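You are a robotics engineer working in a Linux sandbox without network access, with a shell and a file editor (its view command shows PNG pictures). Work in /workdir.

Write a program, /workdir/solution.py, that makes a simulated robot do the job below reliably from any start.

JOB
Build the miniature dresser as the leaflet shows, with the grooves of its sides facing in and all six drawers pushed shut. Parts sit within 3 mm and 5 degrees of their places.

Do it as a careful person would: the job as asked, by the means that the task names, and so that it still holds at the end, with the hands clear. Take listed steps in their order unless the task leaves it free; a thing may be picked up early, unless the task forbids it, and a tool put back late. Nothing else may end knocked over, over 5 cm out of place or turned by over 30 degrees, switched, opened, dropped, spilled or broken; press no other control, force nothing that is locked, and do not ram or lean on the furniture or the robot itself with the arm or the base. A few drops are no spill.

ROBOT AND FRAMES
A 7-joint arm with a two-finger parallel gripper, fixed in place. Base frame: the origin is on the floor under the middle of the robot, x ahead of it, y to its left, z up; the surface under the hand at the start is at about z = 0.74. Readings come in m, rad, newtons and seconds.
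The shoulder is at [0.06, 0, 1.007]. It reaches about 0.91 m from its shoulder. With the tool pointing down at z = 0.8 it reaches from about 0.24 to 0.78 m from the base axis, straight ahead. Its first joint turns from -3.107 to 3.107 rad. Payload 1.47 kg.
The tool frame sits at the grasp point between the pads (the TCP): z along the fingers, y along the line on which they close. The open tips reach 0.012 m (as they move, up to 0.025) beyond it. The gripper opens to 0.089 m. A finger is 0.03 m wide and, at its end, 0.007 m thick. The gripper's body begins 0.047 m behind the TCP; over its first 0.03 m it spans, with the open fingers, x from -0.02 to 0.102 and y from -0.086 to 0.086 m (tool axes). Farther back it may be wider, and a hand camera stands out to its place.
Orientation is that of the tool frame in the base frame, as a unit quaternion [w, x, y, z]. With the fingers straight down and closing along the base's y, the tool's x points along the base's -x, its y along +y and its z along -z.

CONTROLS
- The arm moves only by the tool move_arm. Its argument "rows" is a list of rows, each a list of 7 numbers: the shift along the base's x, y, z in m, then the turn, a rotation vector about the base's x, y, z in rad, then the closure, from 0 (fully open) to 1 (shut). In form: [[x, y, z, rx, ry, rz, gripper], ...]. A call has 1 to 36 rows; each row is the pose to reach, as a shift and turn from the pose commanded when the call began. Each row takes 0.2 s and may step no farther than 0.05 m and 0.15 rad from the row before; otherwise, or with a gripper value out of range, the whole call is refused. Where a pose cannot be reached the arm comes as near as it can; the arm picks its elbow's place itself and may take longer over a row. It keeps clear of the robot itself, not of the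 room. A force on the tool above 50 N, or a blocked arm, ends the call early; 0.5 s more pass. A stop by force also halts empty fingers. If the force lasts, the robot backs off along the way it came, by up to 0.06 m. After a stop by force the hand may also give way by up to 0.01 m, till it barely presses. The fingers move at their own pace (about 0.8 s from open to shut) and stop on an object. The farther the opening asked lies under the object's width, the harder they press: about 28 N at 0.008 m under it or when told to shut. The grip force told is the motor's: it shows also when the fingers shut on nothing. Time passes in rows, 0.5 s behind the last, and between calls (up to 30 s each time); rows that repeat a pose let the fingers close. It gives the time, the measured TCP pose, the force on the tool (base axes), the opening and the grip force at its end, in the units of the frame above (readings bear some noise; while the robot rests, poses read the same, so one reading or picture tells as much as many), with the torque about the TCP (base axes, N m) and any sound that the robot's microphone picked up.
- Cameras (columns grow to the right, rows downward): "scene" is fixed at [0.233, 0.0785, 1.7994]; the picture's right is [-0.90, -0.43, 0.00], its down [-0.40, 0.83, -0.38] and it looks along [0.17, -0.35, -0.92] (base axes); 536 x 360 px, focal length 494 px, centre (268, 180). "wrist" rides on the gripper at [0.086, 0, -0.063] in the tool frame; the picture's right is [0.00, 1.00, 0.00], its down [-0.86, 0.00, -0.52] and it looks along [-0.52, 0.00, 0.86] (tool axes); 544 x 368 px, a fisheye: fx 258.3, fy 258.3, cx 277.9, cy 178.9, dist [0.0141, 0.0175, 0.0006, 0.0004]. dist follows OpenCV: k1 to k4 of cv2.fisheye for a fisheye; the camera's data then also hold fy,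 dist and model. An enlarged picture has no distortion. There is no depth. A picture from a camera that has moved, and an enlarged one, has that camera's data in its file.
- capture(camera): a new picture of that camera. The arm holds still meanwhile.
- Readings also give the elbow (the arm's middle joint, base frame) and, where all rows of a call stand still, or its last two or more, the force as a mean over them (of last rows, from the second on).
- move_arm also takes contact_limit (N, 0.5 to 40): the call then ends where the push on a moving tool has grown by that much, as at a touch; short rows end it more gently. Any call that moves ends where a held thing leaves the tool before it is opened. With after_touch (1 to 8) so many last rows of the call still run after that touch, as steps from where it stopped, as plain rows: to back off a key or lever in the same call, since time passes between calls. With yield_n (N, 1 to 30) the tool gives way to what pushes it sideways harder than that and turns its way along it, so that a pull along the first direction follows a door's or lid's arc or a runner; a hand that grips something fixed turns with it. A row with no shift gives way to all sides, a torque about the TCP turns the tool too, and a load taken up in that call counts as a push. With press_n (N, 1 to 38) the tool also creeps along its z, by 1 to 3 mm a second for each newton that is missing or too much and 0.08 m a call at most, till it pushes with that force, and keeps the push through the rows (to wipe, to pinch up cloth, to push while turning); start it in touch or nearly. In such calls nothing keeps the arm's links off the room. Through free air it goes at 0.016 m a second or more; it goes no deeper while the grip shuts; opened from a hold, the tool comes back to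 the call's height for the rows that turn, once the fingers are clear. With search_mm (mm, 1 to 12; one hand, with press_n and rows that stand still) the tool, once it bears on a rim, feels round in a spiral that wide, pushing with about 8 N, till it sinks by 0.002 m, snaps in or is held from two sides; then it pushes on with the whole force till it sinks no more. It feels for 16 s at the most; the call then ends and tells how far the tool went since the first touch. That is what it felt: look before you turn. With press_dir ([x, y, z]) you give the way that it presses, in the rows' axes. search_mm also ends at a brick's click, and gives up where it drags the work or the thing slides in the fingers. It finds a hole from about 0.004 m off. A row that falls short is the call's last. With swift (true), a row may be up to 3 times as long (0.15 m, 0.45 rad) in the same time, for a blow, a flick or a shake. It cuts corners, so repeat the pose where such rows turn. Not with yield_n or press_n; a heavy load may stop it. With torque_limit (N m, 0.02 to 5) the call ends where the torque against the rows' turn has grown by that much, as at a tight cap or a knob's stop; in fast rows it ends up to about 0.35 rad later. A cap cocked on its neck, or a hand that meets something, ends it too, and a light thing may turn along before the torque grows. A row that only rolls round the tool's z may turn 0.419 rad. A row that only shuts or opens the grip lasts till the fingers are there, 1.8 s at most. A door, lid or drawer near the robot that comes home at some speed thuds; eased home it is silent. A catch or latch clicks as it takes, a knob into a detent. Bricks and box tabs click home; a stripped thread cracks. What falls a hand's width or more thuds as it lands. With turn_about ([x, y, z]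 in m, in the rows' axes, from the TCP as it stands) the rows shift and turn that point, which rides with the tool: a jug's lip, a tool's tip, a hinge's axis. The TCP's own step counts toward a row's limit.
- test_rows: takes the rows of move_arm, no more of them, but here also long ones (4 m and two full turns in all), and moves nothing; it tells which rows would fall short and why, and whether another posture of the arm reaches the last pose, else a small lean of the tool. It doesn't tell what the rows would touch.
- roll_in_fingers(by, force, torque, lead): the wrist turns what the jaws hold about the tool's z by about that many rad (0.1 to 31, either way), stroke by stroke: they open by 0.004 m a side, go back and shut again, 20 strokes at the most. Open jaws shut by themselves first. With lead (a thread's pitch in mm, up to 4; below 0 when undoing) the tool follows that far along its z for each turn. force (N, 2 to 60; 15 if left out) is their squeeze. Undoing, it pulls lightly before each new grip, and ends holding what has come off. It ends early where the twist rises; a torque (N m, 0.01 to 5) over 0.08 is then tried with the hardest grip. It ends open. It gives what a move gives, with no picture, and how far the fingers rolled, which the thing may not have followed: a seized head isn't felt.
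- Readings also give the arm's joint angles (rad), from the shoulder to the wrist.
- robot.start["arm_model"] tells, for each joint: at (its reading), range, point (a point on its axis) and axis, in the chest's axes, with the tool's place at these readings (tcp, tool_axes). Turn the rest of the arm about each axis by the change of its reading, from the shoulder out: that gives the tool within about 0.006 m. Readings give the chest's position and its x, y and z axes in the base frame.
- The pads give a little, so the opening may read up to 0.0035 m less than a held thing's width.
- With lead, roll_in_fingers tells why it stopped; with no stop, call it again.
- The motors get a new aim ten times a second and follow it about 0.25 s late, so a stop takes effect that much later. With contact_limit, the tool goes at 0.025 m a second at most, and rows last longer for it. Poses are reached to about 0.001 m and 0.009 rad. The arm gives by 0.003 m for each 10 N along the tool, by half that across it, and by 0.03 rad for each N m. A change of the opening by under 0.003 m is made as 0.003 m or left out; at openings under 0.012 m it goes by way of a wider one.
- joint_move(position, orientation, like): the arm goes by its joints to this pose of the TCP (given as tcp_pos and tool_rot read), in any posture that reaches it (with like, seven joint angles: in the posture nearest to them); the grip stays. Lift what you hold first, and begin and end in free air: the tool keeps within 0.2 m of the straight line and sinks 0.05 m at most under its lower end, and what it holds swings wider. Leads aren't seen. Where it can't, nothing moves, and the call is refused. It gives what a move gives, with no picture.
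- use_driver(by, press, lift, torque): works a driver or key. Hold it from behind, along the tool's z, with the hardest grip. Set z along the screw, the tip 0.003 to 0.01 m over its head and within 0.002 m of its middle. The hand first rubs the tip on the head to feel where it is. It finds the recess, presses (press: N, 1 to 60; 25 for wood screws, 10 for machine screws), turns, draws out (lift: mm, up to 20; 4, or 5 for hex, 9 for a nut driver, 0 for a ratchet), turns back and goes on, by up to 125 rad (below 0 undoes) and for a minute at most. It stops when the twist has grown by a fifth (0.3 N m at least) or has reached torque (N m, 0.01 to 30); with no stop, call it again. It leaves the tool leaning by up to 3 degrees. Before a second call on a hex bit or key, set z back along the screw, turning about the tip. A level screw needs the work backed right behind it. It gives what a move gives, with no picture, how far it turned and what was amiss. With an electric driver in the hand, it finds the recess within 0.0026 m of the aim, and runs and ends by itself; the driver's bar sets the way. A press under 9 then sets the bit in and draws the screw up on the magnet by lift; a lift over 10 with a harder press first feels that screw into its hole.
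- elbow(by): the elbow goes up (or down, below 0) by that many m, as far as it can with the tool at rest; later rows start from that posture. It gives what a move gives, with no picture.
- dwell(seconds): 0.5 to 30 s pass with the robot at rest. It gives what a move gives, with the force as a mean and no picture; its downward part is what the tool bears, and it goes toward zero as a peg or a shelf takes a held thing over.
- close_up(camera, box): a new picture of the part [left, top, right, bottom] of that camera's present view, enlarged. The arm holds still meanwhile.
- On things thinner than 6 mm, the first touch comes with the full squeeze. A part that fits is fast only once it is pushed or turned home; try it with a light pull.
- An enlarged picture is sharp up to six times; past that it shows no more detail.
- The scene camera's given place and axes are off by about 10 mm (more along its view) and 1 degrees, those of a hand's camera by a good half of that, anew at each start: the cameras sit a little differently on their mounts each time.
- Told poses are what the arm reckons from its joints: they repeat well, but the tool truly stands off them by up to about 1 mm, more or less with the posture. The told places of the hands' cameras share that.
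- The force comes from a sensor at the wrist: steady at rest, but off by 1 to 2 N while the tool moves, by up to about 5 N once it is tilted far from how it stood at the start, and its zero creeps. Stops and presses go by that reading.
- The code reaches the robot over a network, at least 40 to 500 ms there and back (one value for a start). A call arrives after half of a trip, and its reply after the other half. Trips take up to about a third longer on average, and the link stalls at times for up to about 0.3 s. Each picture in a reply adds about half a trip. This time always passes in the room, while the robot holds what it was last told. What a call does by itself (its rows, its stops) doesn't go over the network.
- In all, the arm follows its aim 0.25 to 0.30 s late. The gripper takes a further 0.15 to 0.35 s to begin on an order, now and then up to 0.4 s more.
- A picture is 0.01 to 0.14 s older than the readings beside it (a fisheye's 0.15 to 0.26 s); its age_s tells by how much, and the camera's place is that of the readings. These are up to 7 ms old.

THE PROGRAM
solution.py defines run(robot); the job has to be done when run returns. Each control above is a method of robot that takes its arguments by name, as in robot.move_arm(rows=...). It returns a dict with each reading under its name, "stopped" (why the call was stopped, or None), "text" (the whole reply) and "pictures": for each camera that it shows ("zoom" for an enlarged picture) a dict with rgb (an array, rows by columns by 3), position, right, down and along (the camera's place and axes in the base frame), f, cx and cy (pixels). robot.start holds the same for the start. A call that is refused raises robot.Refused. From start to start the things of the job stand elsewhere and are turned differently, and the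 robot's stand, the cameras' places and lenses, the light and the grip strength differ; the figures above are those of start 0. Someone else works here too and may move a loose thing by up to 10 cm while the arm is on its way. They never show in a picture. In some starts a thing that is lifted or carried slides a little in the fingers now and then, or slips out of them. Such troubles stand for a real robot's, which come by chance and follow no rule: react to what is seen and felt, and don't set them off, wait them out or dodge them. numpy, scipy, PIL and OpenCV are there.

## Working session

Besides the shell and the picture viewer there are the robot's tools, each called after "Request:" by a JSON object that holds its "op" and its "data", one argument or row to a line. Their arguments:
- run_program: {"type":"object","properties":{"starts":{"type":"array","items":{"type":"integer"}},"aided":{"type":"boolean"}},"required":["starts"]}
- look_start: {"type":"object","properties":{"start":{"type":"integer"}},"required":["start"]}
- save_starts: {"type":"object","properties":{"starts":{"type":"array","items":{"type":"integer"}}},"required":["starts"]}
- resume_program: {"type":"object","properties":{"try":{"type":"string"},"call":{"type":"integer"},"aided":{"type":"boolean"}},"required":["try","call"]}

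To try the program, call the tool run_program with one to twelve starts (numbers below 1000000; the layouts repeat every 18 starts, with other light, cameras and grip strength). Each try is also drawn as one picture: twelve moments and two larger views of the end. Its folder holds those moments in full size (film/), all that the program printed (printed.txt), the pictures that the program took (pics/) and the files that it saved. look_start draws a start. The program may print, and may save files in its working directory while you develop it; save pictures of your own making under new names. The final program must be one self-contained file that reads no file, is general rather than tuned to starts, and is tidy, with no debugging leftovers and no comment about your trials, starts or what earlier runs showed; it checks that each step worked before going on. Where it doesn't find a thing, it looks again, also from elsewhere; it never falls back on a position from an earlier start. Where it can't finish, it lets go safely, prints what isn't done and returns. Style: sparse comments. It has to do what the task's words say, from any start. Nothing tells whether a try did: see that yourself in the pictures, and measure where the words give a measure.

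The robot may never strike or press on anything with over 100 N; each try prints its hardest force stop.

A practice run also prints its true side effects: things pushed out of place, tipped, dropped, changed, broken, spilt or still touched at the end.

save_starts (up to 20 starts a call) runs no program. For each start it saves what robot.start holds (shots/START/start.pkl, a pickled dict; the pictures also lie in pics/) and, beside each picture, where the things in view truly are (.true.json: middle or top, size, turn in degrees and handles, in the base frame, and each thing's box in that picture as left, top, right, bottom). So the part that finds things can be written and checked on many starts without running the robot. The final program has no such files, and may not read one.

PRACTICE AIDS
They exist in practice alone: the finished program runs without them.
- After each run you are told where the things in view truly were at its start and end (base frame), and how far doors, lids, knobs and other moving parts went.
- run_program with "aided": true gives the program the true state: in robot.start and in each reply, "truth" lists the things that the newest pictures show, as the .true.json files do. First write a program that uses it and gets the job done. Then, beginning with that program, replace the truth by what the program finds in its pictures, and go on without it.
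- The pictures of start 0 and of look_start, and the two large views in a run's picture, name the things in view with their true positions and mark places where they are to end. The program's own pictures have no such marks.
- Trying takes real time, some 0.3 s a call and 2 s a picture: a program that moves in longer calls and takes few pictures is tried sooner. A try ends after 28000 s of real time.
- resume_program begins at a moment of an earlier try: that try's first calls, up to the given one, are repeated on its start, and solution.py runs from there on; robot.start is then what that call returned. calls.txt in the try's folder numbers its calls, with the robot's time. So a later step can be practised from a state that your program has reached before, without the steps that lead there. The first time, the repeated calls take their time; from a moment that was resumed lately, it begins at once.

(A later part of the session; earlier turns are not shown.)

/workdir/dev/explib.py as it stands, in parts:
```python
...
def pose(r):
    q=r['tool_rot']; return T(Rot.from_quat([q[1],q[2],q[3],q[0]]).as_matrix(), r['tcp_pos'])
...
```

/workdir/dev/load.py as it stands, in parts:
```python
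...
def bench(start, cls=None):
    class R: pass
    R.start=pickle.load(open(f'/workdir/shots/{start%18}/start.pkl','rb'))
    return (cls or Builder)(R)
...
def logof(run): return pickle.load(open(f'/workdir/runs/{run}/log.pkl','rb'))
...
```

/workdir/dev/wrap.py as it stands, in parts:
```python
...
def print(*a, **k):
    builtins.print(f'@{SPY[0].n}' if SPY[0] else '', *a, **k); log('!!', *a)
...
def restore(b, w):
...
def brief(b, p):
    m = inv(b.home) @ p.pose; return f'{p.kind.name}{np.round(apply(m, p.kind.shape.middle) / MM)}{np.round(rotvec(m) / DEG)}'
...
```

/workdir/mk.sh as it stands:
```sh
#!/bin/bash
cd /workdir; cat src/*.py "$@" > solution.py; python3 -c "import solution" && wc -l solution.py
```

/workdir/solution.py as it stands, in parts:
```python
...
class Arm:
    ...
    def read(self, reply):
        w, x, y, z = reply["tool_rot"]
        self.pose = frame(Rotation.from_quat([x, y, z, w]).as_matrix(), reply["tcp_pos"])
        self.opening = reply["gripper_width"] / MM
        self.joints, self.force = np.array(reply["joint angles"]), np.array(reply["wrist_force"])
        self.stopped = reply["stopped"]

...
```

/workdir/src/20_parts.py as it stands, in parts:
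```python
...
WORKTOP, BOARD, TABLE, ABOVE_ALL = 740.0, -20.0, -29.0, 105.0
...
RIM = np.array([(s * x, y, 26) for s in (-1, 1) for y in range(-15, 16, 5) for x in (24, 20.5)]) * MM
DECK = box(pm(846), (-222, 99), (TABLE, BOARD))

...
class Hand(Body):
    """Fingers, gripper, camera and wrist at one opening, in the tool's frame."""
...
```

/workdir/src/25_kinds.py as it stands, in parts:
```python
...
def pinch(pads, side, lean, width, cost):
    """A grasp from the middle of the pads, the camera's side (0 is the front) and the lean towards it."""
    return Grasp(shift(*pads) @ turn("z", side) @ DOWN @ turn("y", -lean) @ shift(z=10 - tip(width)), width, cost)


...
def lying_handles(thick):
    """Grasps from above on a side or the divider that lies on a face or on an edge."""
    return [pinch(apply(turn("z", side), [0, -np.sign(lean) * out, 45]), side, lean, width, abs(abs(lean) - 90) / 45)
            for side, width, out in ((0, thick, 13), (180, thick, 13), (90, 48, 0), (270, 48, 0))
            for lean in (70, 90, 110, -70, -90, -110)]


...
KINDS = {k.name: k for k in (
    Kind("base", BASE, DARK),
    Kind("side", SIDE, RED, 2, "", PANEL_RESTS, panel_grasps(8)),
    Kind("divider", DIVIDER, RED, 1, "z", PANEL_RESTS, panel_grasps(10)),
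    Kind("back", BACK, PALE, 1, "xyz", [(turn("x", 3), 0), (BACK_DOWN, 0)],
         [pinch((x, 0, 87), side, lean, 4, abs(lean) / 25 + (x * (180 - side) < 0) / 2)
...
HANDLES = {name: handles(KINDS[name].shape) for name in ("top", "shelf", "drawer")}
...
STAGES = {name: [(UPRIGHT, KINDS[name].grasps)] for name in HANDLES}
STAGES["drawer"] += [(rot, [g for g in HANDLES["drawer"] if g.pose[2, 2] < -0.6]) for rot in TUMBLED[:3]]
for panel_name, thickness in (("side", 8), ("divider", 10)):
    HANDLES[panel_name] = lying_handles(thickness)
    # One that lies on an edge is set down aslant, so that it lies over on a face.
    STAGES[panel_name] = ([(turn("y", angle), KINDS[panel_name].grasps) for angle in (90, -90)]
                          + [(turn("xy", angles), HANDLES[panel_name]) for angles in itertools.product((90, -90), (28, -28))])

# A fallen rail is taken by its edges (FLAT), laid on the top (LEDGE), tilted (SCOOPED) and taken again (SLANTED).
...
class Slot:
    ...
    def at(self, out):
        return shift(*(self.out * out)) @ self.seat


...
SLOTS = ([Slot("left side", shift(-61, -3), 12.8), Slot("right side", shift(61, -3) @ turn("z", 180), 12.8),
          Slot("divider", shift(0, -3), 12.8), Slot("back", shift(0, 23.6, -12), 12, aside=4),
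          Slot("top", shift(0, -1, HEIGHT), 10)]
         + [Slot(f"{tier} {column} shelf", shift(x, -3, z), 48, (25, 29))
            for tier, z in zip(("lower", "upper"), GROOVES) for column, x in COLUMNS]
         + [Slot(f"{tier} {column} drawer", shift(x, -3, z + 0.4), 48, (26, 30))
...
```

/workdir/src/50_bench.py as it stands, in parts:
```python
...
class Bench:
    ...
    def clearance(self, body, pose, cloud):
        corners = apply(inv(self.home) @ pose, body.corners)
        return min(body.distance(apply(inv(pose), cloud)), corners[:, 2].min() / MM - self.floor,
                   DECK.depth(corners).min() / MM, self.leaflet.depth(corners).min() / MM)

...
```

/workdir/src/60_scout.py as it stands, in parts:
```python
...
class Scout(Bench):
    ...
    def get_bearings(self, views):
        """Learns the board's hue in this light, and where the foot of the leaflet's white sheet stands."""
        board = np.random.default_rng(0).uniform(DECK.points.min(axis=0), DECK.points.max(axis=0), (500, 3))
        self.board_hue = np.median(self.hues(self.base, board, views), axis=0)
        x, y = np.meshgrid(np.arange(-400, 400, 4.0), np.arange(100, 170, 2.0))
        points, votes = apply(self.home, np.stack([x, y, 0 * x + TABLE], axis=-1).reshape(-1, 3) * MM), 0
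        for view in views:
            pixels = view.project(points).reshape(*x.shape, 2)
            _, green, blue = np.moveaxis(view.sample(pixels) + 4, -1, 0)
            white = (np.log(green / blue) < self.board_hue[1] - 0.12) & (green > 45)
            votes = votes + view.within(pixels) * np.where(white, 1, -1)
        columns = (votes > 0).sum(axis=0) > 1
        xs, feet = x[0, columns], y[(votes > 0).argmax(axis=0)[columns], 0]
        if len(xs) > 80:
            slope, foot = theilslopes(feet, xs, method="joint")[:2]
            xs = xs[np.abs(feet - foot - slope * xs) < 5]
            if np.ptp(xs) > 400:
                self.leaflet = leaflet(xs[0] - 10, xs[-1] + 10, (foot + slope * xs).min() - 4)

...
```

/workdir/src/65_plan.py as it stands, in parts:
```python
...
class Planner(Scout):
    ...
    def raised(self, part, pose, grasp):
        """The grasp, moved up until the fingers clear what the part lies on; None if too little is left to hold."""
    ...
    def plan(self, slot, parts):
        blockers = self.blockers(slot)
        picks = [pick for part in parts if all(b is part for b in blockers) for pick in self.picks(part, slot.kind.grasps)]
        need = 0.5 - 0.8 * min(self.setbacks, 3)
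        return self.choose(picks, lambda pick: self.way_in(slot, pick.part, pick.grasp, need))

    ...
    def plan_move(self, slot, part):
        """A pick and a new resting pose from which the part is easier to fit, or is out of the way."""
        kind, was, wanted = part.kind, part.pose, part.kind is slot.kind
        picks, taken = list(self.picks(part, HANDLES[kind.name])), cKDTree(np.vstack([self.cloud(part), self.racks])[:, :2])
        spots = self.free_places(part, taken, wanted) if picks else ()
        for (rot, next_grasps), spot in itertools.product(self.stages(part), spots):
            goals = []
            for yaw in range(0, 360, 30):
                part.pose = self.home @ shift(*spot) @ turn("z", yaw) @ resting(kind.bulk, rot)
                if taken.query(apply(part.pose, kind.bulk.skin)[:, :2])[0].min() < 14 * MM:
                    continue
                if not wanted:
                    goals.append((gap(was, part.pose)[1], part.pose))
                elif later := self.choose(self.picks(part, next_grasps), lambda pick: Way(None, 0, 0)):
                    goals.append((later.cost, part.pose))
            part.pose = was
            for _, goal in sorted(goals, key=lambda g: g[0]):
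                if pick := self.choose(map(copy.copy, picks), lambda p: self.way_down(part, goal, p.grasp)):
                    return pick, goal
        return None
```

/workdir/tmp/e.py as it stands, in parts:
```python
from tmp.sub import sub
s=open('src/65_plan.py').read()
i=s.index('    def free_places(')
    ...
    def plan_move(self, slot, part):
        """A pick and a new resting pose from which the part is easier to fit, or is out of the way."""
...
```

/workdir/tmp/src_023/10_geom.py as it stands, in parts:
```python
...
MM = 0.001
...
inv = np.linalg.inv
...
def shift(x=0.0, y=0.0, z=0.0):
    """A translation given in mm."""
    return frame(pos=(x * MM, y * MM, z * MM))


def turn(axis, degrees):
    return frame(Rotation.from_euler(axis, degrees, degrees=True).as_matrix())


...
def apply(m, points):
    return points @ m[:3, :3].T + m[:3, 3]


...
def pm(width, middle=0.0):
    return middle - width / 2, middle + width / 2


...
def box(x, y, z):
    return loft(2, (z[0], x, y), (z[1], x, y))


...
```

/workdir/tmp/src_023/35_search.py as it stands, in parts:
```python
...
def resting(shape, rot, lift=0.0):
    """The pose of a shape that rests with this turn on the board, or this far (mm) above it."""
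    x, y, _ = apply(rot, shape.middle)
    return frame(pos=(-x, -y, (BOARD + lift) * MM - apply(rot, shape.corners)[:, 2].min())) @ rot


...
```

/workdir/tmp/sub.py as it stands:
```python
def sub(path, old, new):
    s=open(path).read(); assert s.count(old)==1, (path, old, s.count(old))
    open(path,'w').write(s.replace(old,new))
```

```bash
cd /workdir && cat tmp/sub.py && python3 - <<'EOF'
from tmp.sub import sub
sub("src/25_kinds.py", '''    return [pinch(apply(turn("z", side), [0, -np.sign(lean) * out, 45]), side, lean, width, abs(abs(lean) - 90) / 45)
            for side, width, out in ((0, thick, 13), (180, thick, 13), (90, 48, 0), (270, 48, 0))
            for lean in (70, 90, 110, -70, -90, -110)]''',
'''    return [pinch(apply(turn("z", side), [0, -np.sign(lean) * out, 45 + along]), side, lean, width,
                  abs(abs(lean) - 90) / 45 + abs(along) / 25)
            for side, width, out in ((0, thick, 13), (180, thick, 13), (90, 48, 0), (270, 48, 0))
            for lean in (70, 90, 110, -70, -90, -110) for along in (0, -28, 28)]


def panel_stages(grasps, lying):
    """A panel is set down on a face. One that lies on an edge is set down aslant, so that it lies over on a face."""
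    return ([(turn("y", angle), grasps) for angle in (90, -90)]
            + [(turn("xy", angles), lying) for angles in itertools.product((90, -90), (28, -28))])''')
sub("src/25_kinds.py", '''for panel_name, thickness in (("side", 8), ("divider", 10)):
    HANDLES[panel_name] = lying_handles(thickness)
    # One that lies on an edge is set down aslant, so that it lies over on a face.
    STAGES[panel_name] = ([(turn("y", angle), KINDS[panel_name].grasps) for angle in (90, -90)]
                          + [(turn("xy", angles), HANDLES[panel_name]) for angles in itertools.product((90, -90), (28, -28))])
''', '''HANDLES |= {"side": lying_handles(8), "divider": lying_handles(10)}
STAGES |= {name: panel_stages(KINDS[name].grasps, HANDLES[name]) for name in ("side", "divider")}
''')
sub("src/65_plan.py", '''            goals = []
            for yaw in range(0, 360, 30):
                part.pose = self.home @ shift(*spot) @ turn("z", yaw) @ resting(kind.bulk, rot)
                if taken.query(apply(part.pose, kind.bulk.skin)[:, :2])[0].min() < 14 * MM:''',
'''            goals, aslant = [], np.abs(rot[2, :3]).max() < 0.92
            for yaw in range(0, 360, 30):
                part.pose = self.home @ shift(*spot) @ turn("z", yaw) @ resting(kind.bulk, rot)
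                if taken.query(apply(part.pose, kind.bulk.skin)[:, :2])[0].min() < (38 if aslant else 14) * MM:''')
EOF
cat dev/x_edge.py; cat dev/resume.py; cat dev/wrap.py | head -70
```

```text
def sub(path, old, new):
    s=open(path).read(); assert s.count(old)==1, (path, old, s.count(old))
    open(path,'w').write(s.replace(old,new))

def lay(b, part, sign):
    faces = [g for g in part.kind.grasps if g.width < 20 and g.pose[1, 3] * sign < 0]
    for spot in b.free_places(part, taken := cKDTree(np.vstack([b.cloud(part), b.racks])[:, :2]), False):
        for yaw in range(0, 360, 30):
            goal = b.home @ shift(*spot) @ turn('z', yaw) @ resting(part.kind.bulk, turn('x', -90 * sign))
            if taken.query(apply(goal, part.kind.bulk.skin)[:, :2])[0].min() < 14 * MM: continue
            if pick := b.choose(b.picks(part, faces), lambda p: b.way_down(part, goal, p.grasp)):
                print('lay', part.kind.name, spot, yaw)
                if b.take(pick): b.set_down(goal)
                return True
    return False
def main(b):
    for name in ('side', 'divider'):
        for part in [p for p in b.loose if p.kind.name == name]:
            if lay(b, part, 1) or lay(b, part, -1): break
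    for slot in SLOTS[:3]: b.fill(slot)
import sys,pickle
run,call=sys.argv[1],int(sys.argv[2])
w=pickle.load(open(f'/workdir/runs/{run}/log.pkl','rb'))['marks'][call]
open('/workdir/solution.py','a').write(f'\nRESUME = {pickle.dumps(w)!r}\n')


# ---- development only
import time, pickle, os, traceback, builtins
np.set_printoptions(precision=2, suppress=True, linewidth=250)
RESUME = None; LOG = []; SPY = [None]; COUNT = [0]; FITS = {}; MARKS = {}; SAVE = [True]
def log(*a):
    if SPY[0] is None: return
    with open('log.txt', 'a') as f: builtins.print(*a, file=f)
def print(*a, **k):
    builtins.print(f'@{SPY[0].n}' if SPY[0] else '', *a, **k); log('!!', *a)
class Spy:
    def __init__(self, robot):
        self.r, self.start, self.Refused, self.n, self.truth = robot, robot.start, robot.Refused, 0, robot.start.get('truth')
        self.pics, self.clock = 0, 0
    def __getattr__(self, name):
        f = getattr(self.r, name)
        def call(**k):
            r = f(**k); self.n += 1; self.clock = r.get('clock', self.clock)
            if r.get('truth') is not None and r.get('pictures'): self.truth = r['truth']
            if r.get('pictures'):
                self.pics += 1
                for p in r['pictures'].values(): p['index'] = self.pics
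            if 'tcp_pos' in r and (name != 'dwell' or r['stopped']):
                log(f"  [{self.n}] {name} rows={len(k.get('rows', []))} lim={k.get('contact_limit')} t={r['clock']:.1f} p={np.array(r['tcp_pos'])*1000} F={np.array(r['wrist_force'])} w={r['gripper_width']*1000:.1f} q={np.array(r['joint angles'])} {('STOP ' + r['stopped']) if r['stopped'] else ''}")
            if 'tcp_pos' in r:
                extra = [l for l in r['text'].splitlines() if l.split(':')[0] not in r]
                if extra: log('       TEXT', extra)
            return r
        return call
def overlay(fit, tag):
    ims = {}
    for (view, shape, seen, covers), t in zip(fit.sights, getattr(fit, 'traces', [])):
        im = ims.setdefault(id(view), np.ascontiguousarray(view.rgb[..., ::-1]))
        for p in view.pixels(apply(seen(fit.d), t.points)):
            cv2.circle(im, tuple(np.int32(p * 16)), 14, (0, 255, 0), -1, cv2.LINE_AA, 4)
    for k, im in enumerate(ims.values()):
        cv2.putText(im, f'{tag} {fit.support:.2f}', (4, 530), 0, 0.6, (0, 255, 255), 2)
        cv2.imwrite(f'fit_{COUNT[0]:03d}_{k}.jpg', im, [1, 80])
_fit = Bench.fit
def fit_logged(self, parts, views, pivot, sigma, shape=None):
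    f = _fit(self, parts, views, pivot, sigma, shape)
    if not SAVE[0] or SPY[0] is None: return f
    COUNT[0] += 1
    tag = parts[0].kind.name + ('+' if len(parts) > 1 else '') + (' held' if parts[0] is self.held else '')
    log(f"  fit {COUNT[0]} @{SPY[0].n} {tag}: d={f.d[:3]/MM}{f.d[3:6]/DEG} sup={f.support:.2f} bal={f.balance:.2f} ev={f.evidence:.0f} n={f.count}")
    overlay(f, tag)
    FITS[COUNT[0]] = dict(world=world(self), parts=[([self.base] + self.parts).index(p) if p in [self.base] + self.parts else (p.kind.name, p.pose) for p in parts],
                          views=[(v.index, v.tool, v.opening, v.pose) for v in views], pivot=pivot, sigma=sigma, shape=next((n for n in ('bulk', 'front') if shape is getattr(parts[0].kind, n)), None), d=f.d)
    return f
Bench.fit = fit_logged
def world(b):
    return dict(home=b.home, site=b.site, done=[SLOTS.index(s) for s in b.done], mount=b.arm.mount, hold=b.hold, held=b.parts.index(b.held) if b.held in b.parts else None, hue=b.board_hue, racks=b.racks, leaflet=b.leaflet.points / MM,
                parts=[(p.kind.name, p.pose, SLOTS.index(p.slot) if p.slot else None) for p in b.parts], closure=b.arm.closure, aim=b.arm.aim)
def restore(b, w):
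    b.home, b.arm.mount, b.hold, b.parts, b.board_hue, b.racks = w['home'], w['mount'], w['hold'], [], w['hue'], w['racks'] if 'racks' in w else np.vstack(w['holders'] or [np.zeros((0, 3))])
    b.place = b.base.pose = w.get('site', w['home'])
    b.done = {SLOTS[k] for k in w.get('done', [s for _, _, s in w['parts'] if s is not None])}
    for name, pose, slot in w['parts']:
        b.parts.append(Part(KINDS[name], pose)); b.parts[-1].slot = None if slot is None else SLOTS[slot]
    p = w['leaflet']; b.leaflet = leaflet(p[:, 0].min(), p[:, 0].max(), p[:, 1].min())
    b.held = None if w['held'] is None else b.parts[w['held']]
    b.arm.closure, b.arm.aim = w['closure'], w['aim']
_vi = View.__init__
def view_init(self, picture, *a, **k):
    _vi(self, picture, *a, **k); self.index = picture.get('index', 0)
View.__init__ = view_init
def brief(b, p):
    m = inv(b.home) @ p.pose; return f'{p.kind.name}{np.round(apply(m, p.kind.shape.middle) / MM)}{np.round(rotvec(m) / DEG)}'
def traced(cls, name, before=None, after=None, quiet=False):
```

```bash
cd /workdir && ./mk.sh dev/wrap.py dev/x_edge.py && python3 dev/resume.py 019_start73 103
```

```text
1996 solution.py
```

Request:
{"op": "resume_program", "data": {
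  "try": "019_start73",
  "call": 103,
  "aided": true
}}

```text
start 73: the program ran to its end; ended at 1172 s after 356 calls; force stops 0; side effects: none; picture: runs/030_start73/film.png
truly, at the start (base frame, m): dresser side middle [0.223, 0.576, 0.805], turned -45.0 degrees; dresser divider middle [0.177, 0.622, 0.805], turned -45.0 degrees; dresser side middle [0.131, 0.668, 0.805], turned 135.0 degrees; dresser back middle [0.2, 0.723, 0.8], turned -45.0 degrees; dresser top middle [0.132, 0.521, 0.762], turned -45.0 degrees; gallery rail middle [0.032, 0.647, 0.763], turned -45.0 degrees; drawer shelf middle [0.35, 0.301, 0.76], turned -45.0 degrees; drawer shelf middle [0.407, 0.244, 0.76], turned -45.0 degrees; drawer shelf middle [0.463, 0.187, 0.76], turned -45.0 degrees; drawer shelf middle [0.52, 0.131, 0.76], turned -45.0 degrees; miniature drawer middle [0.625, 0.165, 0.761], turned 104.0 degrees; miniature drawer middle [0.582, 0.371, 0.762], turned -66.0 degrees; miniature drawer middle [0.676, 0.249, 0.762], turned -180.0 degrees; miniature drawer middle [0.438, 0.342, 0.762], turned 2.0 degrees; miniature drawer middle [0.276, 0.335, 0.762], turned 110.0 degrees; miniature drawer middle [0.542, 0.226, 0.762], turned -137.0 degrees
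truly, at the end (base frame, m): dresser side middle [0.22, 0.429, 0.753], turned -144.0 degrees; dresser divider middle [0.5, 0.43, 0.773], turned 75.0 degrees; dresser side middle [0.321, 0.548, 0.813], turned -45.0 degrees; dresser back middle [0.199, 0.722, 0.8], turned -45.0 degrees; dresser top middle [0.132, 0.521, 0.762], turned -45.0 degrees; gallery rail middle [0.032, 0.647, 0.763], turned -45.0 degrees; drawer shelf middle [0.35, 0.301, 0.76], turned -45.0 degrees; drawer shelf middle [0.407, 0.244, 0.76], turned -45.0 degrees; drawer shelf middle [0.463, 0.187, 0.76], turned -45.0 degrees; drawer shelf middle [0.52, 0.131, 0.76], turned -45.0 degrees; miniature drawer middle [0.625, 0.165, 0.761], turned 105.0 degrees; miniature drawer middle [0.582, 0.371, 0.762], turned -66.0 degrees; miniature drawer middle [0.676, 0.249, 0.762], turned -180.0 degrees; miniature drawer middle [0.425, 0.355, 0.762], turned 15.0 degrees; miniature drawer middle [0.509, 0.313, 0.762], turned 105.0 degrees; miniature drawer middle [0.542, 0.226, 0.762], turned -137.0 degrees
@2 lay side [ -30 -170] 0
@19 lay divider [150  40] 120
@67 make room right side
@86 make room right side
@90 right side: the side isn't where it was
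@103 make room right side
@119 make room right side
@135 make room right side
@151 make room right side
@151 right side: no side can be brought to its place
@240 make room right side
@240 right side: no side can be brought to its place
@252 make room right side
@252 right side: no side can be brought to its place
@264 make room right side
@264 right side: no side can be brought to its place
@308 make room right side
@325 make room right side
@341 make room right side
@341 right side: no side can be brought to its place
@355 make room right side
@355 right side: no side can be brought to its place
@355 Stopped: the right side couldn't be fitted.
@355 drift [ 0.17 -0.49] 0.1
@356 Not done: right side, divider, back, top, lower left shelf, lower right shelf, upper left shelf, upper right shelf, bottom left drawer, bottom right drawer, middle left drawer, middle right drawer, upper left drawer, upper right drawer, rail.
@356 t 1172.0
```

```bash
cd /workdir && grep -v "^  \[" runs/030_start73/log.txt | grep -v "^  fit" | cut -c1-260 | head -90
```

```text
!! lay side [ -30 -170] 0
  take side[-150.  -54.   36.][ 0.  0. -0.] cost 3.83 room 9 g [  0. -22.  86.] [ 0.    0.77 -0.64] [ 1.44  0.14  0.01  2.3  -1.68  0.5  -0.98]
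  route slack 1.00 z 154
    identify side[-150.  -53.   36.][-0.  0.  1.] same=True
  set down [ -30.  -213.7    4. ]
  route slack 1.23 z 160
!! lay divider [150  40] 120
  take divider[-215.  -54.   36.][ 0.  0. -0.] cost 3.97 room 9 g [  0. -22.  86.] [ 0.    0.77 -0.64] [ 1.61  0.26 -0.03  2.15 -1.52  0.57 -1.05]
  route slack 1.23 z 160
   OFF [-1.4  -0.22  0.01] 0.29469215254085923
  set down [187.85  61.85   4.  ]
  route slack 1.07 z 102
   planned [ 1.12  0.48 -0.11  1.87 -0.92  0.81  1.96]
== left side mark 38 t=327
  take side[-280.  -55.   36.][ -0.  -0. 180.] cost 0.42 room 9 g [ 0.  0. 81.] [ 0.  0. -1.] [ 1.47  0.8  -0.    1.07 -0.    1.27 -0.88]
  route slack 1.23 z 160
   planned [ 1.47  0.79 -0.    1.   -0.    1.35 -0.89]
    identify side[-280.  -55.   36.][   0.    0. -180.] same=True
  route slack 1.22 z 160
   planned [ 1.13  0.5  -0.    1.47 -0.    1.17  1.92]
  gauge True 27.3 27.4
  gauge True 15.4 15.5
  gauge True -0.5 -0.4
  pushed in: out -0.45 stop 0
== left side mark 65 t=380
  EXAMINED left side out -0.3 True site [ 0.38 -0.72] 0.1
== right side mark 67 t=382
!! make room right side
  take side[ -31. -170.    4.][-90.   0.  -0.] cost 0.86 room 9 g [ -0. -28.  45.] [ 0.  1. -0.] [1.19 0.07 0.   2.29 0.   0.78 0.41]
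  route slack 1.22 z 160
    identify side[ -30. -169.    4.][-90.   0.   0.] same=True
  set down [  -8.15 -132.15    3.07]
  route slack 1.23 z 120
   planned [ 1.34  0.36 -0.01  1.79 -0.23  1.43 -1.99]
== right side mark 86 t=422
!! make room right side
  take side[ -30. -170.    3.][ -62. -111.  126.] cost 0.06 room 9 g [ -0. -28.  45.] [ 0.  1. -0.] [ 1.36  0.5  -0.01  1.7  -0.22  1.39 -1.96]
!! right side: the side isn't where it was
  route slack 1.04 z 160
   OFF [-1.33  0.36  0.2 ] 0.13325439533966765
  route slack 1.22 z 192
    judge drawer[165. -64.  -7.][ 0.  0. 47.] 0.66 views 1 like 0.61
    judge drawer[  57. -190.   -7.][ -0.   0. 155.] 0.65 views 2 like 0.60
    judge shelf[ 136. -158.   -9.][ 0.  2. -0.] 0.53 views 1 like 0.73
    judge top[-175. -156.   -7.][  -0. -180.    0.] 0.65 views 3 like 0.78
    judge side[ -48. -160.  -15.][ 91.  53. -92.] 0.63 views 3 like 0.72
    identify side[ -47. -160.  -15.][ 91.  53. -92.] same=True
    judge side[ -47. -160.  -15.][ 91.  53. -93.] 0.64 views 3 like 0.72
  FOUND 16 drawer[165. -64.  -7.][ 0.  0. 47.] drawer[252.  61.  -7.][  0.   0. -21.] divider[150.  40.   4.][-53. -91.  91.] drawer[  57. -190.   -7.][ -0.   0. 155.] rail[-335. -140.   -5.][0. 0. 0.] drawer[406.  34.  -7.][   0.   -0. -135.] drawer[329. -74.
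  route slack 1.22 z 192
== right side mark 103 t=449
!! make room right side
  take drawer[  57. -190.   -7.][ -0.   0. 155.] cost 0.50 room 9 g [ 0.  0. 32.] [ 0.  0. -1.] [ 1.01 -0.04  0.    2.48 -0.    0.69  0.66]
  route slack 1.22 z 272
    identify drawer[  58. -190.   -7.][  0.   1. 155.] same=True
  set down [252.95 -38.55 -20.  ]
  route slack 1.24 z 80
== right side mark 119 t=494
!! make room right side
  take drawer[165. -64.  -7.][ 0.  0. 47.] cost 0.36 room 9 g [ 0.  0. 32.] [ 0.  0. -1.] [ 0.74  0.3   0.    2.05  0.01  0.79 -0.87]
  route slack 1.23 z 73
    identify drawer[166. -63.  -7.][ 0.  0. 47.] same=True
  set down [  41.45 -167.95  -20.  ]
  route slack 1.05 z 50
   OFF [-0.89 -1.03  0.07] 0.6129142199506855
   OFF [-0.06 -0.46  1.29] 0.4319424071161529
== right side mark 135 t=535
!! make room right side
  take drawer[  42. -168.   -7.][ 0.  0. 60.] cost 0.05 room 9 g [ 0.  0. 32.] [ 0.  0. -1.] [ 1.03  0.03 -0.    2.4   0.    0.7  -0.81]
    identify drawer[  42. -168.   -7.][ 0.  0. 60.] same=True
  set down [146.45 -62.95 -20.  ]
  route slack 1.04 z 50
   OFF [0.23 0.06 1.47] 0.39348958383021443
== right side mark 151 t=578
!! make room right side
!! right side: no side can be brought to its place
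  route slack 1.25 z 160
  route slack 1.22 z 192
    judge drawer[147. -63.  -7.][ 0.  0. 60.] 0.71 views 3 like 0.63
    judge drawer[252.  61.  -7.][  0.   0. -21.] 0.70 views 2 like 0.58
    judge divider[150.  41.   4.][-52. -91.  90.] 0.74 views 3 like 0.77
    judge drawer[253. -39.  -7.][  0.   0. 150.] 0.73 views 3 like 0.56
    judge drawer[406.  34.  -7.][   0.   -0. -135.] 0.44 views 1 like 0.16
    judge drawer[329. -74.  -7.][  0.  -0. -92.] 0.51 views 2 like 0.46
    judge shelf[ 136. -157.   -9.][ 0.  1. -0.] 0.61 views 3 like 0.65
    judge shelf[ 296. -157.   -9.][  0. 180.   2.] 0.52 views 2 like 0.90
    judge shelf[ 216. -157.   -8.][  -0. -179.    0.] 0.62 views 2 like 0.81
    judge side[ -46. -158.  -15.][ 89.  52. -92.] 0.64 views 1 like 0.72
    judge drawer[ 213. -157.    0.][-126.  124.    1.] 0.39 views 2 like 0.76
  FOUND 15 drawer[147. -63.  -7.][ 0.  0. 60.] drawer[252.  61.  -7.][  0.   0. -21.] divider[150.  41.   4.][-52. -91.  90.] drawer[253. -39.  -7.][  0.   0. 150.] rail[-335. -140.   -5.][0. 0. 0.] drawer[329. -74.  -7.][  0.  -0. -92.] shelf[ 376. -157.   -9
```

View /workdir/runs/030_start73/film.png

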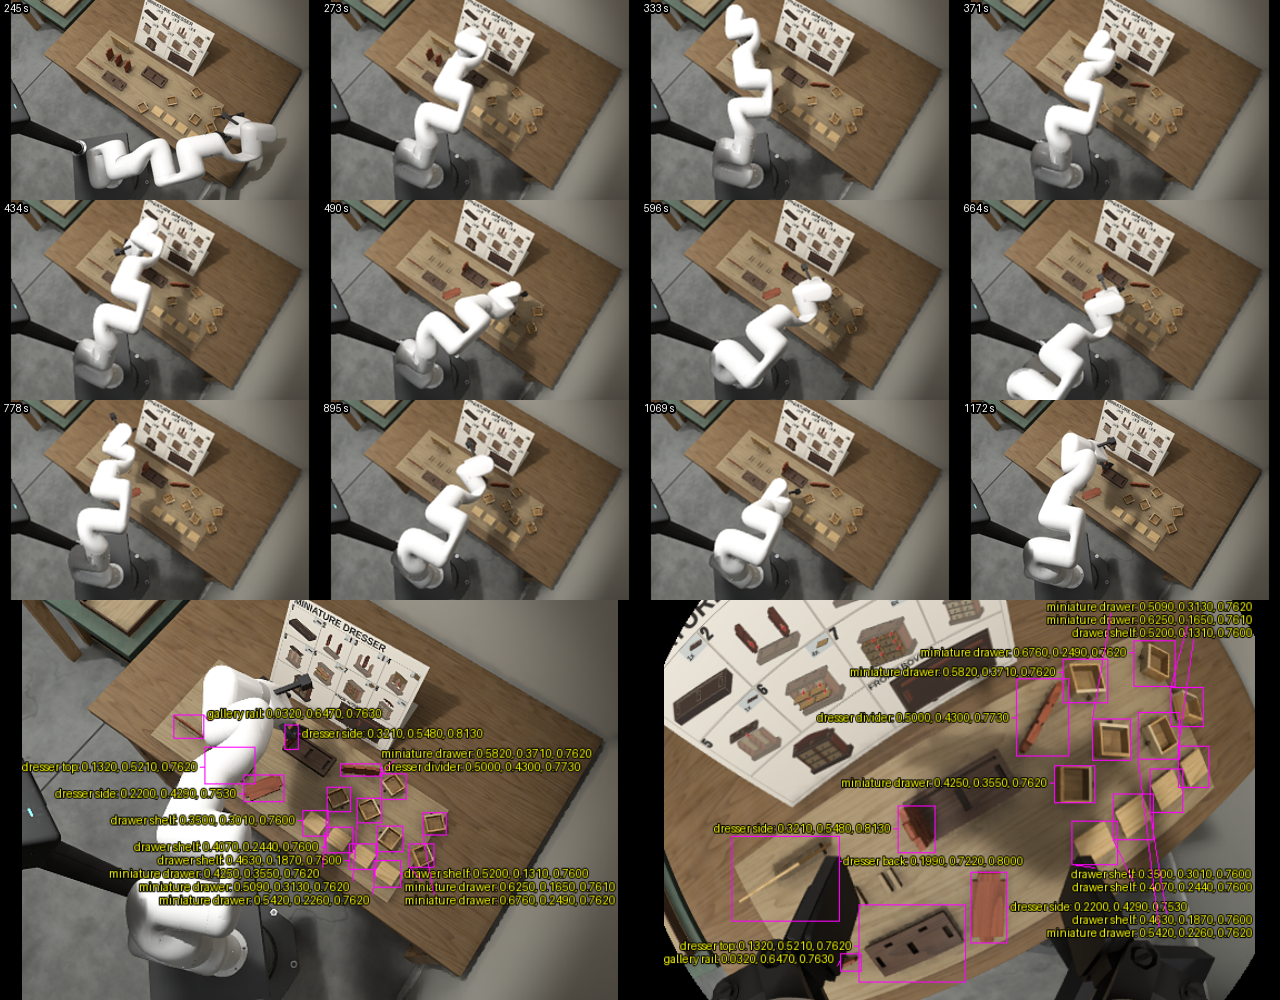

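```bash
cd /workdir && cat dev/load.py | head -60; sed -n 70,140p dev/wrap.py; ls tmp/*.py | head -30
```

```text
import sys,pickle,json,time,glob,functools
sys.path.insert(0,'/workdir')
from solution import *
import solution
from PIL import Image
@functools.cache
def files(run):
    fs=[f for f in sorted(glob.glob(f'/workdir/runs/{run}/pics/*.png'),key=lambda f:int(f.split('/')[-1].split('_')[0])) if '/000_' not in f and f.count('.')==1]
    if 'RESUME = b' in open(f'/workdir/runs/{run}/solution.py').read(): fs=fs[next(i for i,f in enumerate(fs) if '_wrist' in f):]
    return fs
def pic(run,index):
    f=files(run)[index-1]; d=json.load(open(f[:-4]+'.json')); d['rgb']=np.array(Image.open(f).convert('RGB')); d['file']=f; return d
def views(run, items):
    vs=[]
    for index,tool,opening,pose in items:
        p=pic(run,index); v=View(p,tool,opening); v.pose=pose; v.file=p['file']; vs.append(v)
    return vs
def bench(start, cls=None):
    class R: pass
    R.start=pickle.load(open(f'/workdir/shots/{start%18}/start.pkl','rb'))
    return (cls or Builder)(R)
@functools.cache
def logof(run): return pickle.load(open(f'/workdir/runs/{run}/log.pkl','rb'))
def case(run,k):
    F=logof(run)['fits'][k]; b=bench(int(run.split('start')[1])); restore(b,F['world']); vs=views(run,F['views'])
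    parts=[([b.base]+b.parts)[p] if isinstance(p,int) else Part(KINDS[p[0]],p[1]) for p in F['parts']]
    return b,parts,vs,F
def draw(fits, view, colours=((0,255,0),(0,0,255),(255,200,0)), gamma=0.7):
    im=(255*(np.ascontiguousarray(view.rgb[...,::-1])/255)**gamma).astype(np.uint8)
    for fit,c in zip(fits,colours):
        for (v,shape,seen,covers),t in zip(fit.sights,getattr(fit,'traces',[])):
            if v is view:
                for p,w in zip(v.pixels(apply(seen(fit.d),t.points)),t.weight):
                    if w>0.05: cv2.circle(im,tuple(np.int32(p*16)),12,c,-1,cv2.LINE_AA,4)
    cv2.putText(im,' '.join(f'{f.support:.2f}' for f in fits),(4,530),0,0.6,(0,255,255),2)
    return im
def sheet(ims,cols,out='tmp/m.png',scale=1.0):
    ims=list(ims)+[0*ims[0]]*(-len(ims)%cols)
    m=np.vstack([np.hstack(ims[i:i+cols]) for i in range(0,len(ims),cols)]); cv2.imwrite(out,cv2.resize(m,None,fx=scale,fy=scale,interpolation=cv2.INTER_AREA))
def traced(cls, name, before=None, after=None, quiet=False):
    f = getattr(cls, name)
    def g(self, *a, **k):
        if SPY[0] is None: return f(self, *a, **k)
        if before: before(self, *a, **k)
        old = SAVE[0]; SAVE[0] = old and not quiet
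        try: r = f(self, *a, **k)
        finally: SAVE[0] = old
        if after: after(self, r, *a, **k)
        return r
    setattr(cls, name, g)
def dump(): pickle.dump(dict(fits=FITS, marks=MARKS, reviews=REVIEWS), open('log.pkl', 'wb'))
REVIEWS = []
def mark(b, slot):
    MARKS[SPY[0].n] = world(b); log(f'== {slot.name} mark {SPY[0].n} t={SPY[0].clock:.0f}')
traced(Builder, 'step', before=mark)
traced(Builder, 'take', before=lambda b, p: log('  take', brief(b, p.part), f'cost {p.cost:.2f} room {p.room} g', np.round(p.grasp.pose[:3, 3] / MM), np.round(p.grasp.pose[:3, 2], 2), p.joints))
traced(Builder, 'make_room', before=lambda b, s: print('make room', s.name))
traced(Builder, 'set_down', before=lambda b, p, *a: log('  set down', (inv(b.home) @ p)[:3, 3] / MM))
traced(Builder, 'push_in', after=lambda b, r, s, stop: log(f'  pushed in: out {r:.2f} stop {stop}'))
traced(Builder, 'examine', after=lambda b, r, p: log(f'  EXAMINED {p.slot.name} out {r[0]:.1f} {r[1]} site', (inv(b.home) @ b.site)[:2, 3] / MM, f'{rotvec(inv(b.home) @ b.site)[2] / DEG:.1f}'))
traced(Builder, 'gauge', after=lambda b, r, s: log(f'  gauge {r} {b.standing(s).min():.1f} {b.standing(s).max():.1f}'))
traced(Builder, 'back_out', before=lambda b, s, c: print('back out', s.name, c))
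traced(Bench, 'route', after=lambda b, r, *a: log(f'  route slack {r[0]:.2f} z {(r[1][0][2, 3] - b.home[2, 3]) / MM if r[1] else 0:.0f}'))
traced(Scout, 'judge', quiet=True, after=lambda b, r, p, v: r > 0.38 and log(f'    judge {brief(b, p)} {r:.2f} views {len(b.showing(p, v))} like {b.likeness(p, v):.2f}'))
traced(Scout, 'identify', quiet=True, after=lambda b, r, p, v, *a: log(f'    identify {brief(b, p)} same={r}'))
traced(Scout, 'search', before=lambda b, v, a: REVIEWS.append(dict(world=world(b), area=a)),
       after=lambda b, r, v, a: (REVIEWS[-1].update(views=[(x.index, x.tool, x.opening, x.pose) for x in v], after=world(b)), log('  FOUND', len(b.parts), *(brief(b, p) for p in b.loose))))
traced(Scout, 'get_bearings', after=lambda b, r, v: log('  bearings', b.board_hue, b.leaflet.points.min(axis=0) / MM, b.leaflet.points.max(axis=0) / MM))
traced(Bench, 'calibrate', after=lambda b, f: log('  calib', b.arm.mount[:3, 3] / MM, rotvec(b.arm.mount) / DEG, b.home[:3, 3] / MM, rotvec(b.home) / DEG))
traced(Arm, 'repose', before=lambda a, j: np.abs(j - a.joints).max() > 0.3 and log('   planned', j))
traced(Arm, 'move', after=lambda a, r, *l, **k: r and (gap(a.aim, a.pose)[0] > 1.3 or gap(a.aim, a.pose)[1] > 0.7) and log('   OFF', (a.pose - a.aim)[:3, 3] / MM, gap(a.aim, a.pose)[1]))
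def true_pose(t):
    name = t['name'].split()[-1]; P = frame(pos=t['centre']) @ turn('z', t['yaw'])
    if name == 'back': P = P @ turn('x', 3)
    return Part(KINDS[name], P @ frame(pos=-KINDS[name].bulk.middle))
def from_truth(b, truth):
    for t in truth:
        p = true_pose(t)
        if all(norm(p.centre - q.centre) > 0.02 for q in b.parts): b.parts.append(p)
def base_from_truth(truth):
    for name, off in (('dresser top', (175, 155)), ('gallery rail', (335, 137)), ('dresser divider', (215, 52))):
        for t in truth:
            if t['name'] == name: return frame(pos=(*t['centre'][:2], 0.769)) @ turn('z', t['yaw']) @ shift(*off)
_run = run
def run(robot):
    spy = SPY[0] = Spy(robot)
    if RESUME:
        spy.start = {**spy.start, **spy.dwell(seconds=0.5)}; spy.start['pictures'] = spy.capture(camera='wrist')['pictures']
        Builder.prepare = lambda b: restore(b, pickle.loads(RESUME))
    if 'main' in globals(): Builder.assemble = main
    try: _run(spy)
    except Exception: print(traceback.format_exc()[-700:])
    print('t', spy.clock); dump()
_withdraw = Builder.withdraw
def withdraw(b):
    print('drift', (inv(b.home) @ b.site)[:2, 3] / MM, f'{rotvec(inv(b.home) @ b.site)[2] / DEG:.1f}'); _withdraw(b)
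Builder.withdraw = withdraw
tmp/around.py
tmp/cal0.py
tmp/cal2.py
tmp/d.py
tmp/det.py
tmp/det2.py
tmp/det3.py
tmp/det4.py
tmp/det5.py
tmp/e.py
tmp/fb.py
tmp/final_depth.py
tmp/fit1.py
tmp/fit2.py
tmp/hue.py
tmp/k1.py
tmp/k10.py
tmp/k11.py
tmp/k12.py
tmp/k13.py
tmp/k14.py
tmp/k2.py
tmp/k3.py
tmp/k4.py
tmp/k5.py
tmp/k6.py
tmp/k7.py
tmp/k8.py
tmp/k9.py
tmp/lay.py
```

```bash
cd /workdir && cat > tmp/t.py <<'EOF'
from dev.load import *
L=logof('030_start73'); print(list(L['marks']))
b=bench(73); restore(b,L['marks'][103])
slot=SLOTS[1]
side=[p for p in b.loose if p.kind.name=='side'][0]
print(brief(b,side), (inv(b.home)@side.pose).round(3))
cloud,others=b.cloud(),b.cloud(side)
for nm,gs in (('grasps',side.kind.grasps),('handles',HANDLES['side'])):
  print(nm)
  for g in gs:
    tool=side.pose@g.pose
    if tool[2,2]>=-0.6: continue
    r=b.raised(side,side.pose,g)
    if not r: print('  not raised',g.width,(g.pose[:3,3]/MM).round(), tool[2,2].round(2)); continue
    tool=side.pose@r.pose
    clear, room = max((min(b.clearance(Hand.at(r.width + 2 * room), tool @ shift(z=-back), cloud) for back in (0, 25)), room) for room in (9, 7, 5, 3.5))
    print('  ',g.width,(r.pose[:3,3]/MM).round(),tool[2,2].round(2),'clear',round(clear,2),room,round(b.clearance(Hand.at(r.width),tool,others),2),round(b.clearance(Hand.at(r.width+4),tool,cloud),2))
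EOF
python3 -m tmp.t
```

```text
 [38, 65, 67, 86, 103, 119, 135, 151, 240, 252, 264, 308, 325, 341, 355]
 side[ -47. -160.  -15.][ 91.  53. -93.] [[-0.03  0.86 -0.51 -0.03]
 [ 0.01 -0.51 -0.86 -0.12]
 [-1.   -0.03  0.01 -0.01]
 [ 0.    0.    0.    1.  ]]
 grasps
    48 [-26.  -0.  87.] -0.71 clear 0.44 5 1.7 1.39
    48 [-15.  -0.  87.] -0.71 clear -4.09 9 -3.28 -4.32
 handles
    48 [-15.  -0.  49.] -0.94 clear -4.06 7 -3.28 -3.9
    48 [-15.  -0.  21.] -0.94 clear -4.06 7 -3.28 -3.9
    48 [-15.  -0.  77.] -0.94 clear -4.06 7 -3.28 -3.9
    48 [-19.  -0.  45.] -1.0 clear 3.5 9 0.3 0.86
    48 [-19.  -0.  17.] -1.0 clear 3.3 9 0.1 0.66
    48 [-19.  -0.  73.] -1.0 clear 1.45 5 0.3 0.86
    48 [-15.  -0.  41.] -0.94 clear -4.05 7 -3.28 -3.9
    48 [-15.  -0.  13.] -0.94 clear -4.05 7 -3.28 -3.9
    48 [-15.  -0.  69.] -0.94 clear -4.05 7 -3.28 -3.9
    48 [-15.  -0.  49.] -0.94 clear -4.06 7 -3.28 -3.9
    48 [-15.  -0.  21.] -0.94 clear -4.06 7 -3.28 -3.9
    48 [-15.  -0.  77.] -0.94 clear -4.06 7 -3.28 -3.9
    48 [-19.  -0.  45.] -1.0 clear 3.5 9 0.3 0.86
    48 [-19.  -0.  17.] -1.0 clear 3.3 9 0.1 0.66
    48 [-19.  -0.  73.] -1.0 clear 1.45 5 0.3 0.86
    48 [-15.  -0.  41.] -0.94 clear -4.05 7 -3.28 -3.9
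    48 [-15.  -0.  13.] -0.94 clear -4.05 7 -3.28 -3.9
    48 [-15.  -0.  69.] -0.94 clear -4.05 7 -3.28 -3.9
```

```bash
cd /workdir && python3 - <<'EOF'
from tmp.sub import sub
sub("src/20_parts.py", "DECK = box(pm(846), (-222, 99), (TABLE, BOARD))", "DECK = box(pm(846), (-222, 99), (TABLE - 60, BOARD))")
sub("src/60_scout.py", '''        board = np.random.default_rng(0).uniform(DECK.points.min(axis=0), DECK.points.max(axis=0), (500, 3))
''', '''        board = np.random.default_rng(0).uniform(DECK.points.min(axis=0), DECK.points.max(axis=0), (500, 3))
        board[:, 2] = BOARD * MM
''')
EOF
./mk.sh dev/wrap.py && cat >> tmp/t.py <<'EOF'
import time
t=time.time(); p=b.plan(slot,[side]); print('plan',p and p.cost, time.time()-t)
t=time.time(); r=b.plan_move(slot,side); print('move',r and ((r[0].grasp.pose[:3,3]/MM).round(), (inv(b.home)@r[1])[:3,3]/MM), time.time()-t)
EOF
python3 -m tmp.t
```

```text
1980 solution.py
 [38, 65, 67, 86, 103, 119, 135, 151, 240, 252, 264, 308, 325, 341, 355]
 side[ -47. -160.  -15.][ 91.  53. -93.] [[-0.03  0.86 -0.51 -0.03]
 [ 0.01 -0.51 -0.86 -0.12]
 [-1.   -0.03  0.01 -0.01]
 [ 0.    0.    0.    1.  ]]
 grasps
    48 [-26.  -0.  87.] -0.71 clear 0.44 5 1.7 1.39
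    48 [-24.  -0.  87.] -0.71 clear -0.06 3.5 1.31 1.02
 handles
    48 [-24.  -0.  50.] -0.94 clear 4.7 9 1.7 1.69
    48 [-24.  -0.  22.] -0.94 clear 4.7 9 1.7 1.68
    48 [-24.  -0.  78.] -0.94 clear 2.33 3.5 1.7 1.69
    48 [-20.  -0.  45.] -1.0 clear 4.9 9 1.7 1.8
    48 [-21.  -0.  17.] -1.0 clear 4.9 9 1.7 1.8
    48 [-20.  -0.  73.] -1.0 clear 2.5 3.5 1.7 1.81
    48 [-24.  -0.  41.] -0.94 clear 4.68 9 1.7 1.68
    48 [-24.  -0.  13.] -0.94 clear 4.68 9 1.7 1.68
    48 [-24.  -0.  69.] -0.94 clear 2.33 3.5 1.7 1.69
    48 [-24.  -0.  50.] -0.94 clear 4.7 9 1.7 1.69
    48 [-24.  -0.  22.] -0.94 clear 4.7 9 1.7 1.68
    48 [-24.  -0.  78.] -0.94 clear 2.33 3.5 1.7 1.69
    48 [-20.  -0.  45.] -1.0 clear 4.9 9 1.7 1.8
    48 [-21.  -0.  17.] -1.0 clear 4.9 9 1.7 1.8
    48 [-20.  -0.  73.] -1.0 clear 2.5 3.5 1.7 1.81
    48 [-24.  -0.  41.] -0.94 clear 4.68 9 1.7 1.68
    48 [-24.  -0.  13.] -0.94 clear 4.68 9 1.7 1.68
    48 [-24.  -0.  69.] -0.94 clear 2.33 3.5 1.7 1.69
 plan None 0.047841548919677734
 move (array([-20.,  -0.,  45.]), array([ -51.85, -207.85,  -16.  ])) 1.1598198413848877
```

```bash
cd /workdir && ./mk.sh dev/wrap.py dev/x_edge.py && python3 dev/resume.py 019_start73 103
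```

```text
1997 solution.py
```

Request:
{"op": "resume_program", "data": {
  "try": "019_start73",
  "call": 103,
  "aided": true
}}

```text
start 73: the program ran to its end; ended at 804 s after 286 calls; force stops 0; side effects: none; picture: runs/031_start73/film.png
truly, at the start (base frame, m): dresser side middle [0.223, 0.576, 0.805], turned -45.0 degrees; dresser divider middle [0.177, 0.622, 0.805], turned -45.0 degrees; dresser side middle [0.131, 0.668, 0.805], turned 135.0 degrees; dresser back middle [0.2, 0.723, 0.8], turned -45.0 degrees; dresser top middle [0.132, 0.521, 0.762], turned -45.0 degrees; gallery rail middle [0.032, 0.647, 0.763], turned -45.0 degrees; drawer shelf middle [0.35, 0.301, 0.76], turned -45.0 degrees; drawer shelf middle [0.407, 0.244, 0.76], turned -45.0 degrees; drawer shelf middle [0.463, 0.187, 0.76], turned -45.0 degrees; drawer shelf middle [0.52, 0.131, 0.76], turned -45.0 degrees; miniature drawer middle [0.625, 0.165, 0.761], turned 104.0 degrees; miniature drawer middle [0.582, 0.371, 0.762], turned -66.0 degrees; miniature drawer middle [0.676, 0.249, 0.762], turned -180.0 degrees; miniature drawer middle [0.438, 0.342, 0.762], turned 2.0 degrees; miniature drawer middle [0.276, 0.335, 0.762], turned 110.0 degrees; miniature drawer middle [0.542, 0.226, 0.762], turned -137.0 degrees
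truly, at the end (base frame, m): dresser side middle [0.408, 0.463, 0.813], turned 135.0 degrees; dresser divider middle [0.365, 0.506, 0.813], turned 135.0 degrees; dresser side middle [0.322, 0.548, 0.813], turned -45.0 degrees; dresser top middle [0.132, 0.521, 0.762], turned -45.0 degrees; gallery rail middle [0.032, 0.647, 0.763], turned -45.0 degrees; drawer shelf middle [0.35, 0.301, 0.76], turned -45.0 degrees; drawer shelf middle [0.407, 0.244, 0.76], turned -45.0 degrees; drawer shelf middle [0.463, 0.187, 0.76], turned -45.0 degrees; drawer shelf middle [0.52, 0.131, 0.76], turned -45.0 degrees; miniature drawer middle [0.626, 0.164, 0.761], turned 105.0 degrees; miniature drawer middle [0.582, 0.371, 0.762], turned -66.0 degrees; miniature drawer middle [0.676, 0.249, 0.762], turned -180.0 degrees; miniature drawer middle [0.438, 0.342, 0.762], turned 2.0 degrees; miniature drawer middle [0.276, 0.335, 0.762], turned 110.0 degrees; miniature drawer middle [0.542, 0.226, 0.762], turned -137.0 degrees; dresser plinth middle [0.367, 0.508, 0.759], turned -45.0 degrees
@2 lay side [ -30 -170] 0
@19 lay divider [150  40] 120
@67 make room right side
@86 make room right side
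@90 right side: the side isn't where it was
@103 make room right side
@148 make room divider
@166 make room divider
@170 divider: the divider isn't where it was
@183 make room divider
@222 back out divider 18
@223 divider: the divider isn't seen in the fingers
@274 back out divider 4
@285 drift [0.42 0.19] 0.2
@286 Not done: back, top, lower left shelf, lower right shelf, upper left shelf, upper right shelf, bottom left drawer, bottom right drawer, middle left drawer, middle right drawer, upper left drawer, upper right drawer, rail.
@286 t 804.2
```

```bash
cd /workdir && ./mk.sh && awk 'length > 122 {print FILENAME": "FNR": "length}' src/*.py; python3 - <<'EOF'
import ast,re,collections
s=open('solution.py').read(); t=ast.parse(s)
names=collections.Counter(re.findall(r'[A-Za-z_]\w*',s))
defs=[n.name for n in ast.walk(t) if isinstance(n,(ast.FunctionDef,ast.ClassDef))]
print('unused defs',[d for d in defs if names[d]<2])
st=[n.id for n in ast.walk(t) if isinstance(n,ast.Name) and isinstance(n.ctx,ast.Store)]+[n.attr for n in ast.walk(t) if isinstance(n,ast.Attribute) and isinstance(n.ctx,ast.Store)]
ld={n.id for n in ast.walk(t) if isinstance(n,ast.Name) and isinstance(n.ctx,ast.Load)}|{n.attr for n in ast.walk(t) if isinstance(n,ast.Attribute) and isinstance(n.ctx,ast.Load)}
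print('never read',sorted(set(st)-ld))
for f in ast.walk(t):
    if isinstance(f,ast.FunctionDef):
        L={n.id for n in ast.walk(f) if isinstance(n,ast.Name) and isinstance(n.ctx,ast.Load)}
        S={n.id for n in ast.walk(f) if isinstance(n,ast.Name) and isinstance(n.ctx,ast.Store)}|{a.arg for a in f.args.args}
        if S-L-{'_'}: print(f.name,S-L-{'_'})
EOF
grep -n -i "truth\|start \|trial\|debug\|open(" solution.py | head
```

```text
1853 solution.py
src/65_plan.py: 26: 124
src/65_plan.py: 103: 123
src/65_plan.py: 133: 124
unused defs ['run']
never read ['_', 'force']
underside {'self'}
stages {'self'}
507:        self.d = np.zeros(len(self.sigma)) if start is None else np.array(start, float)
1110:        room, start = shift(z=WORKTOP - TABLE), arm.pose
1500:        arm, start = self.arm, self.arm.aim
```

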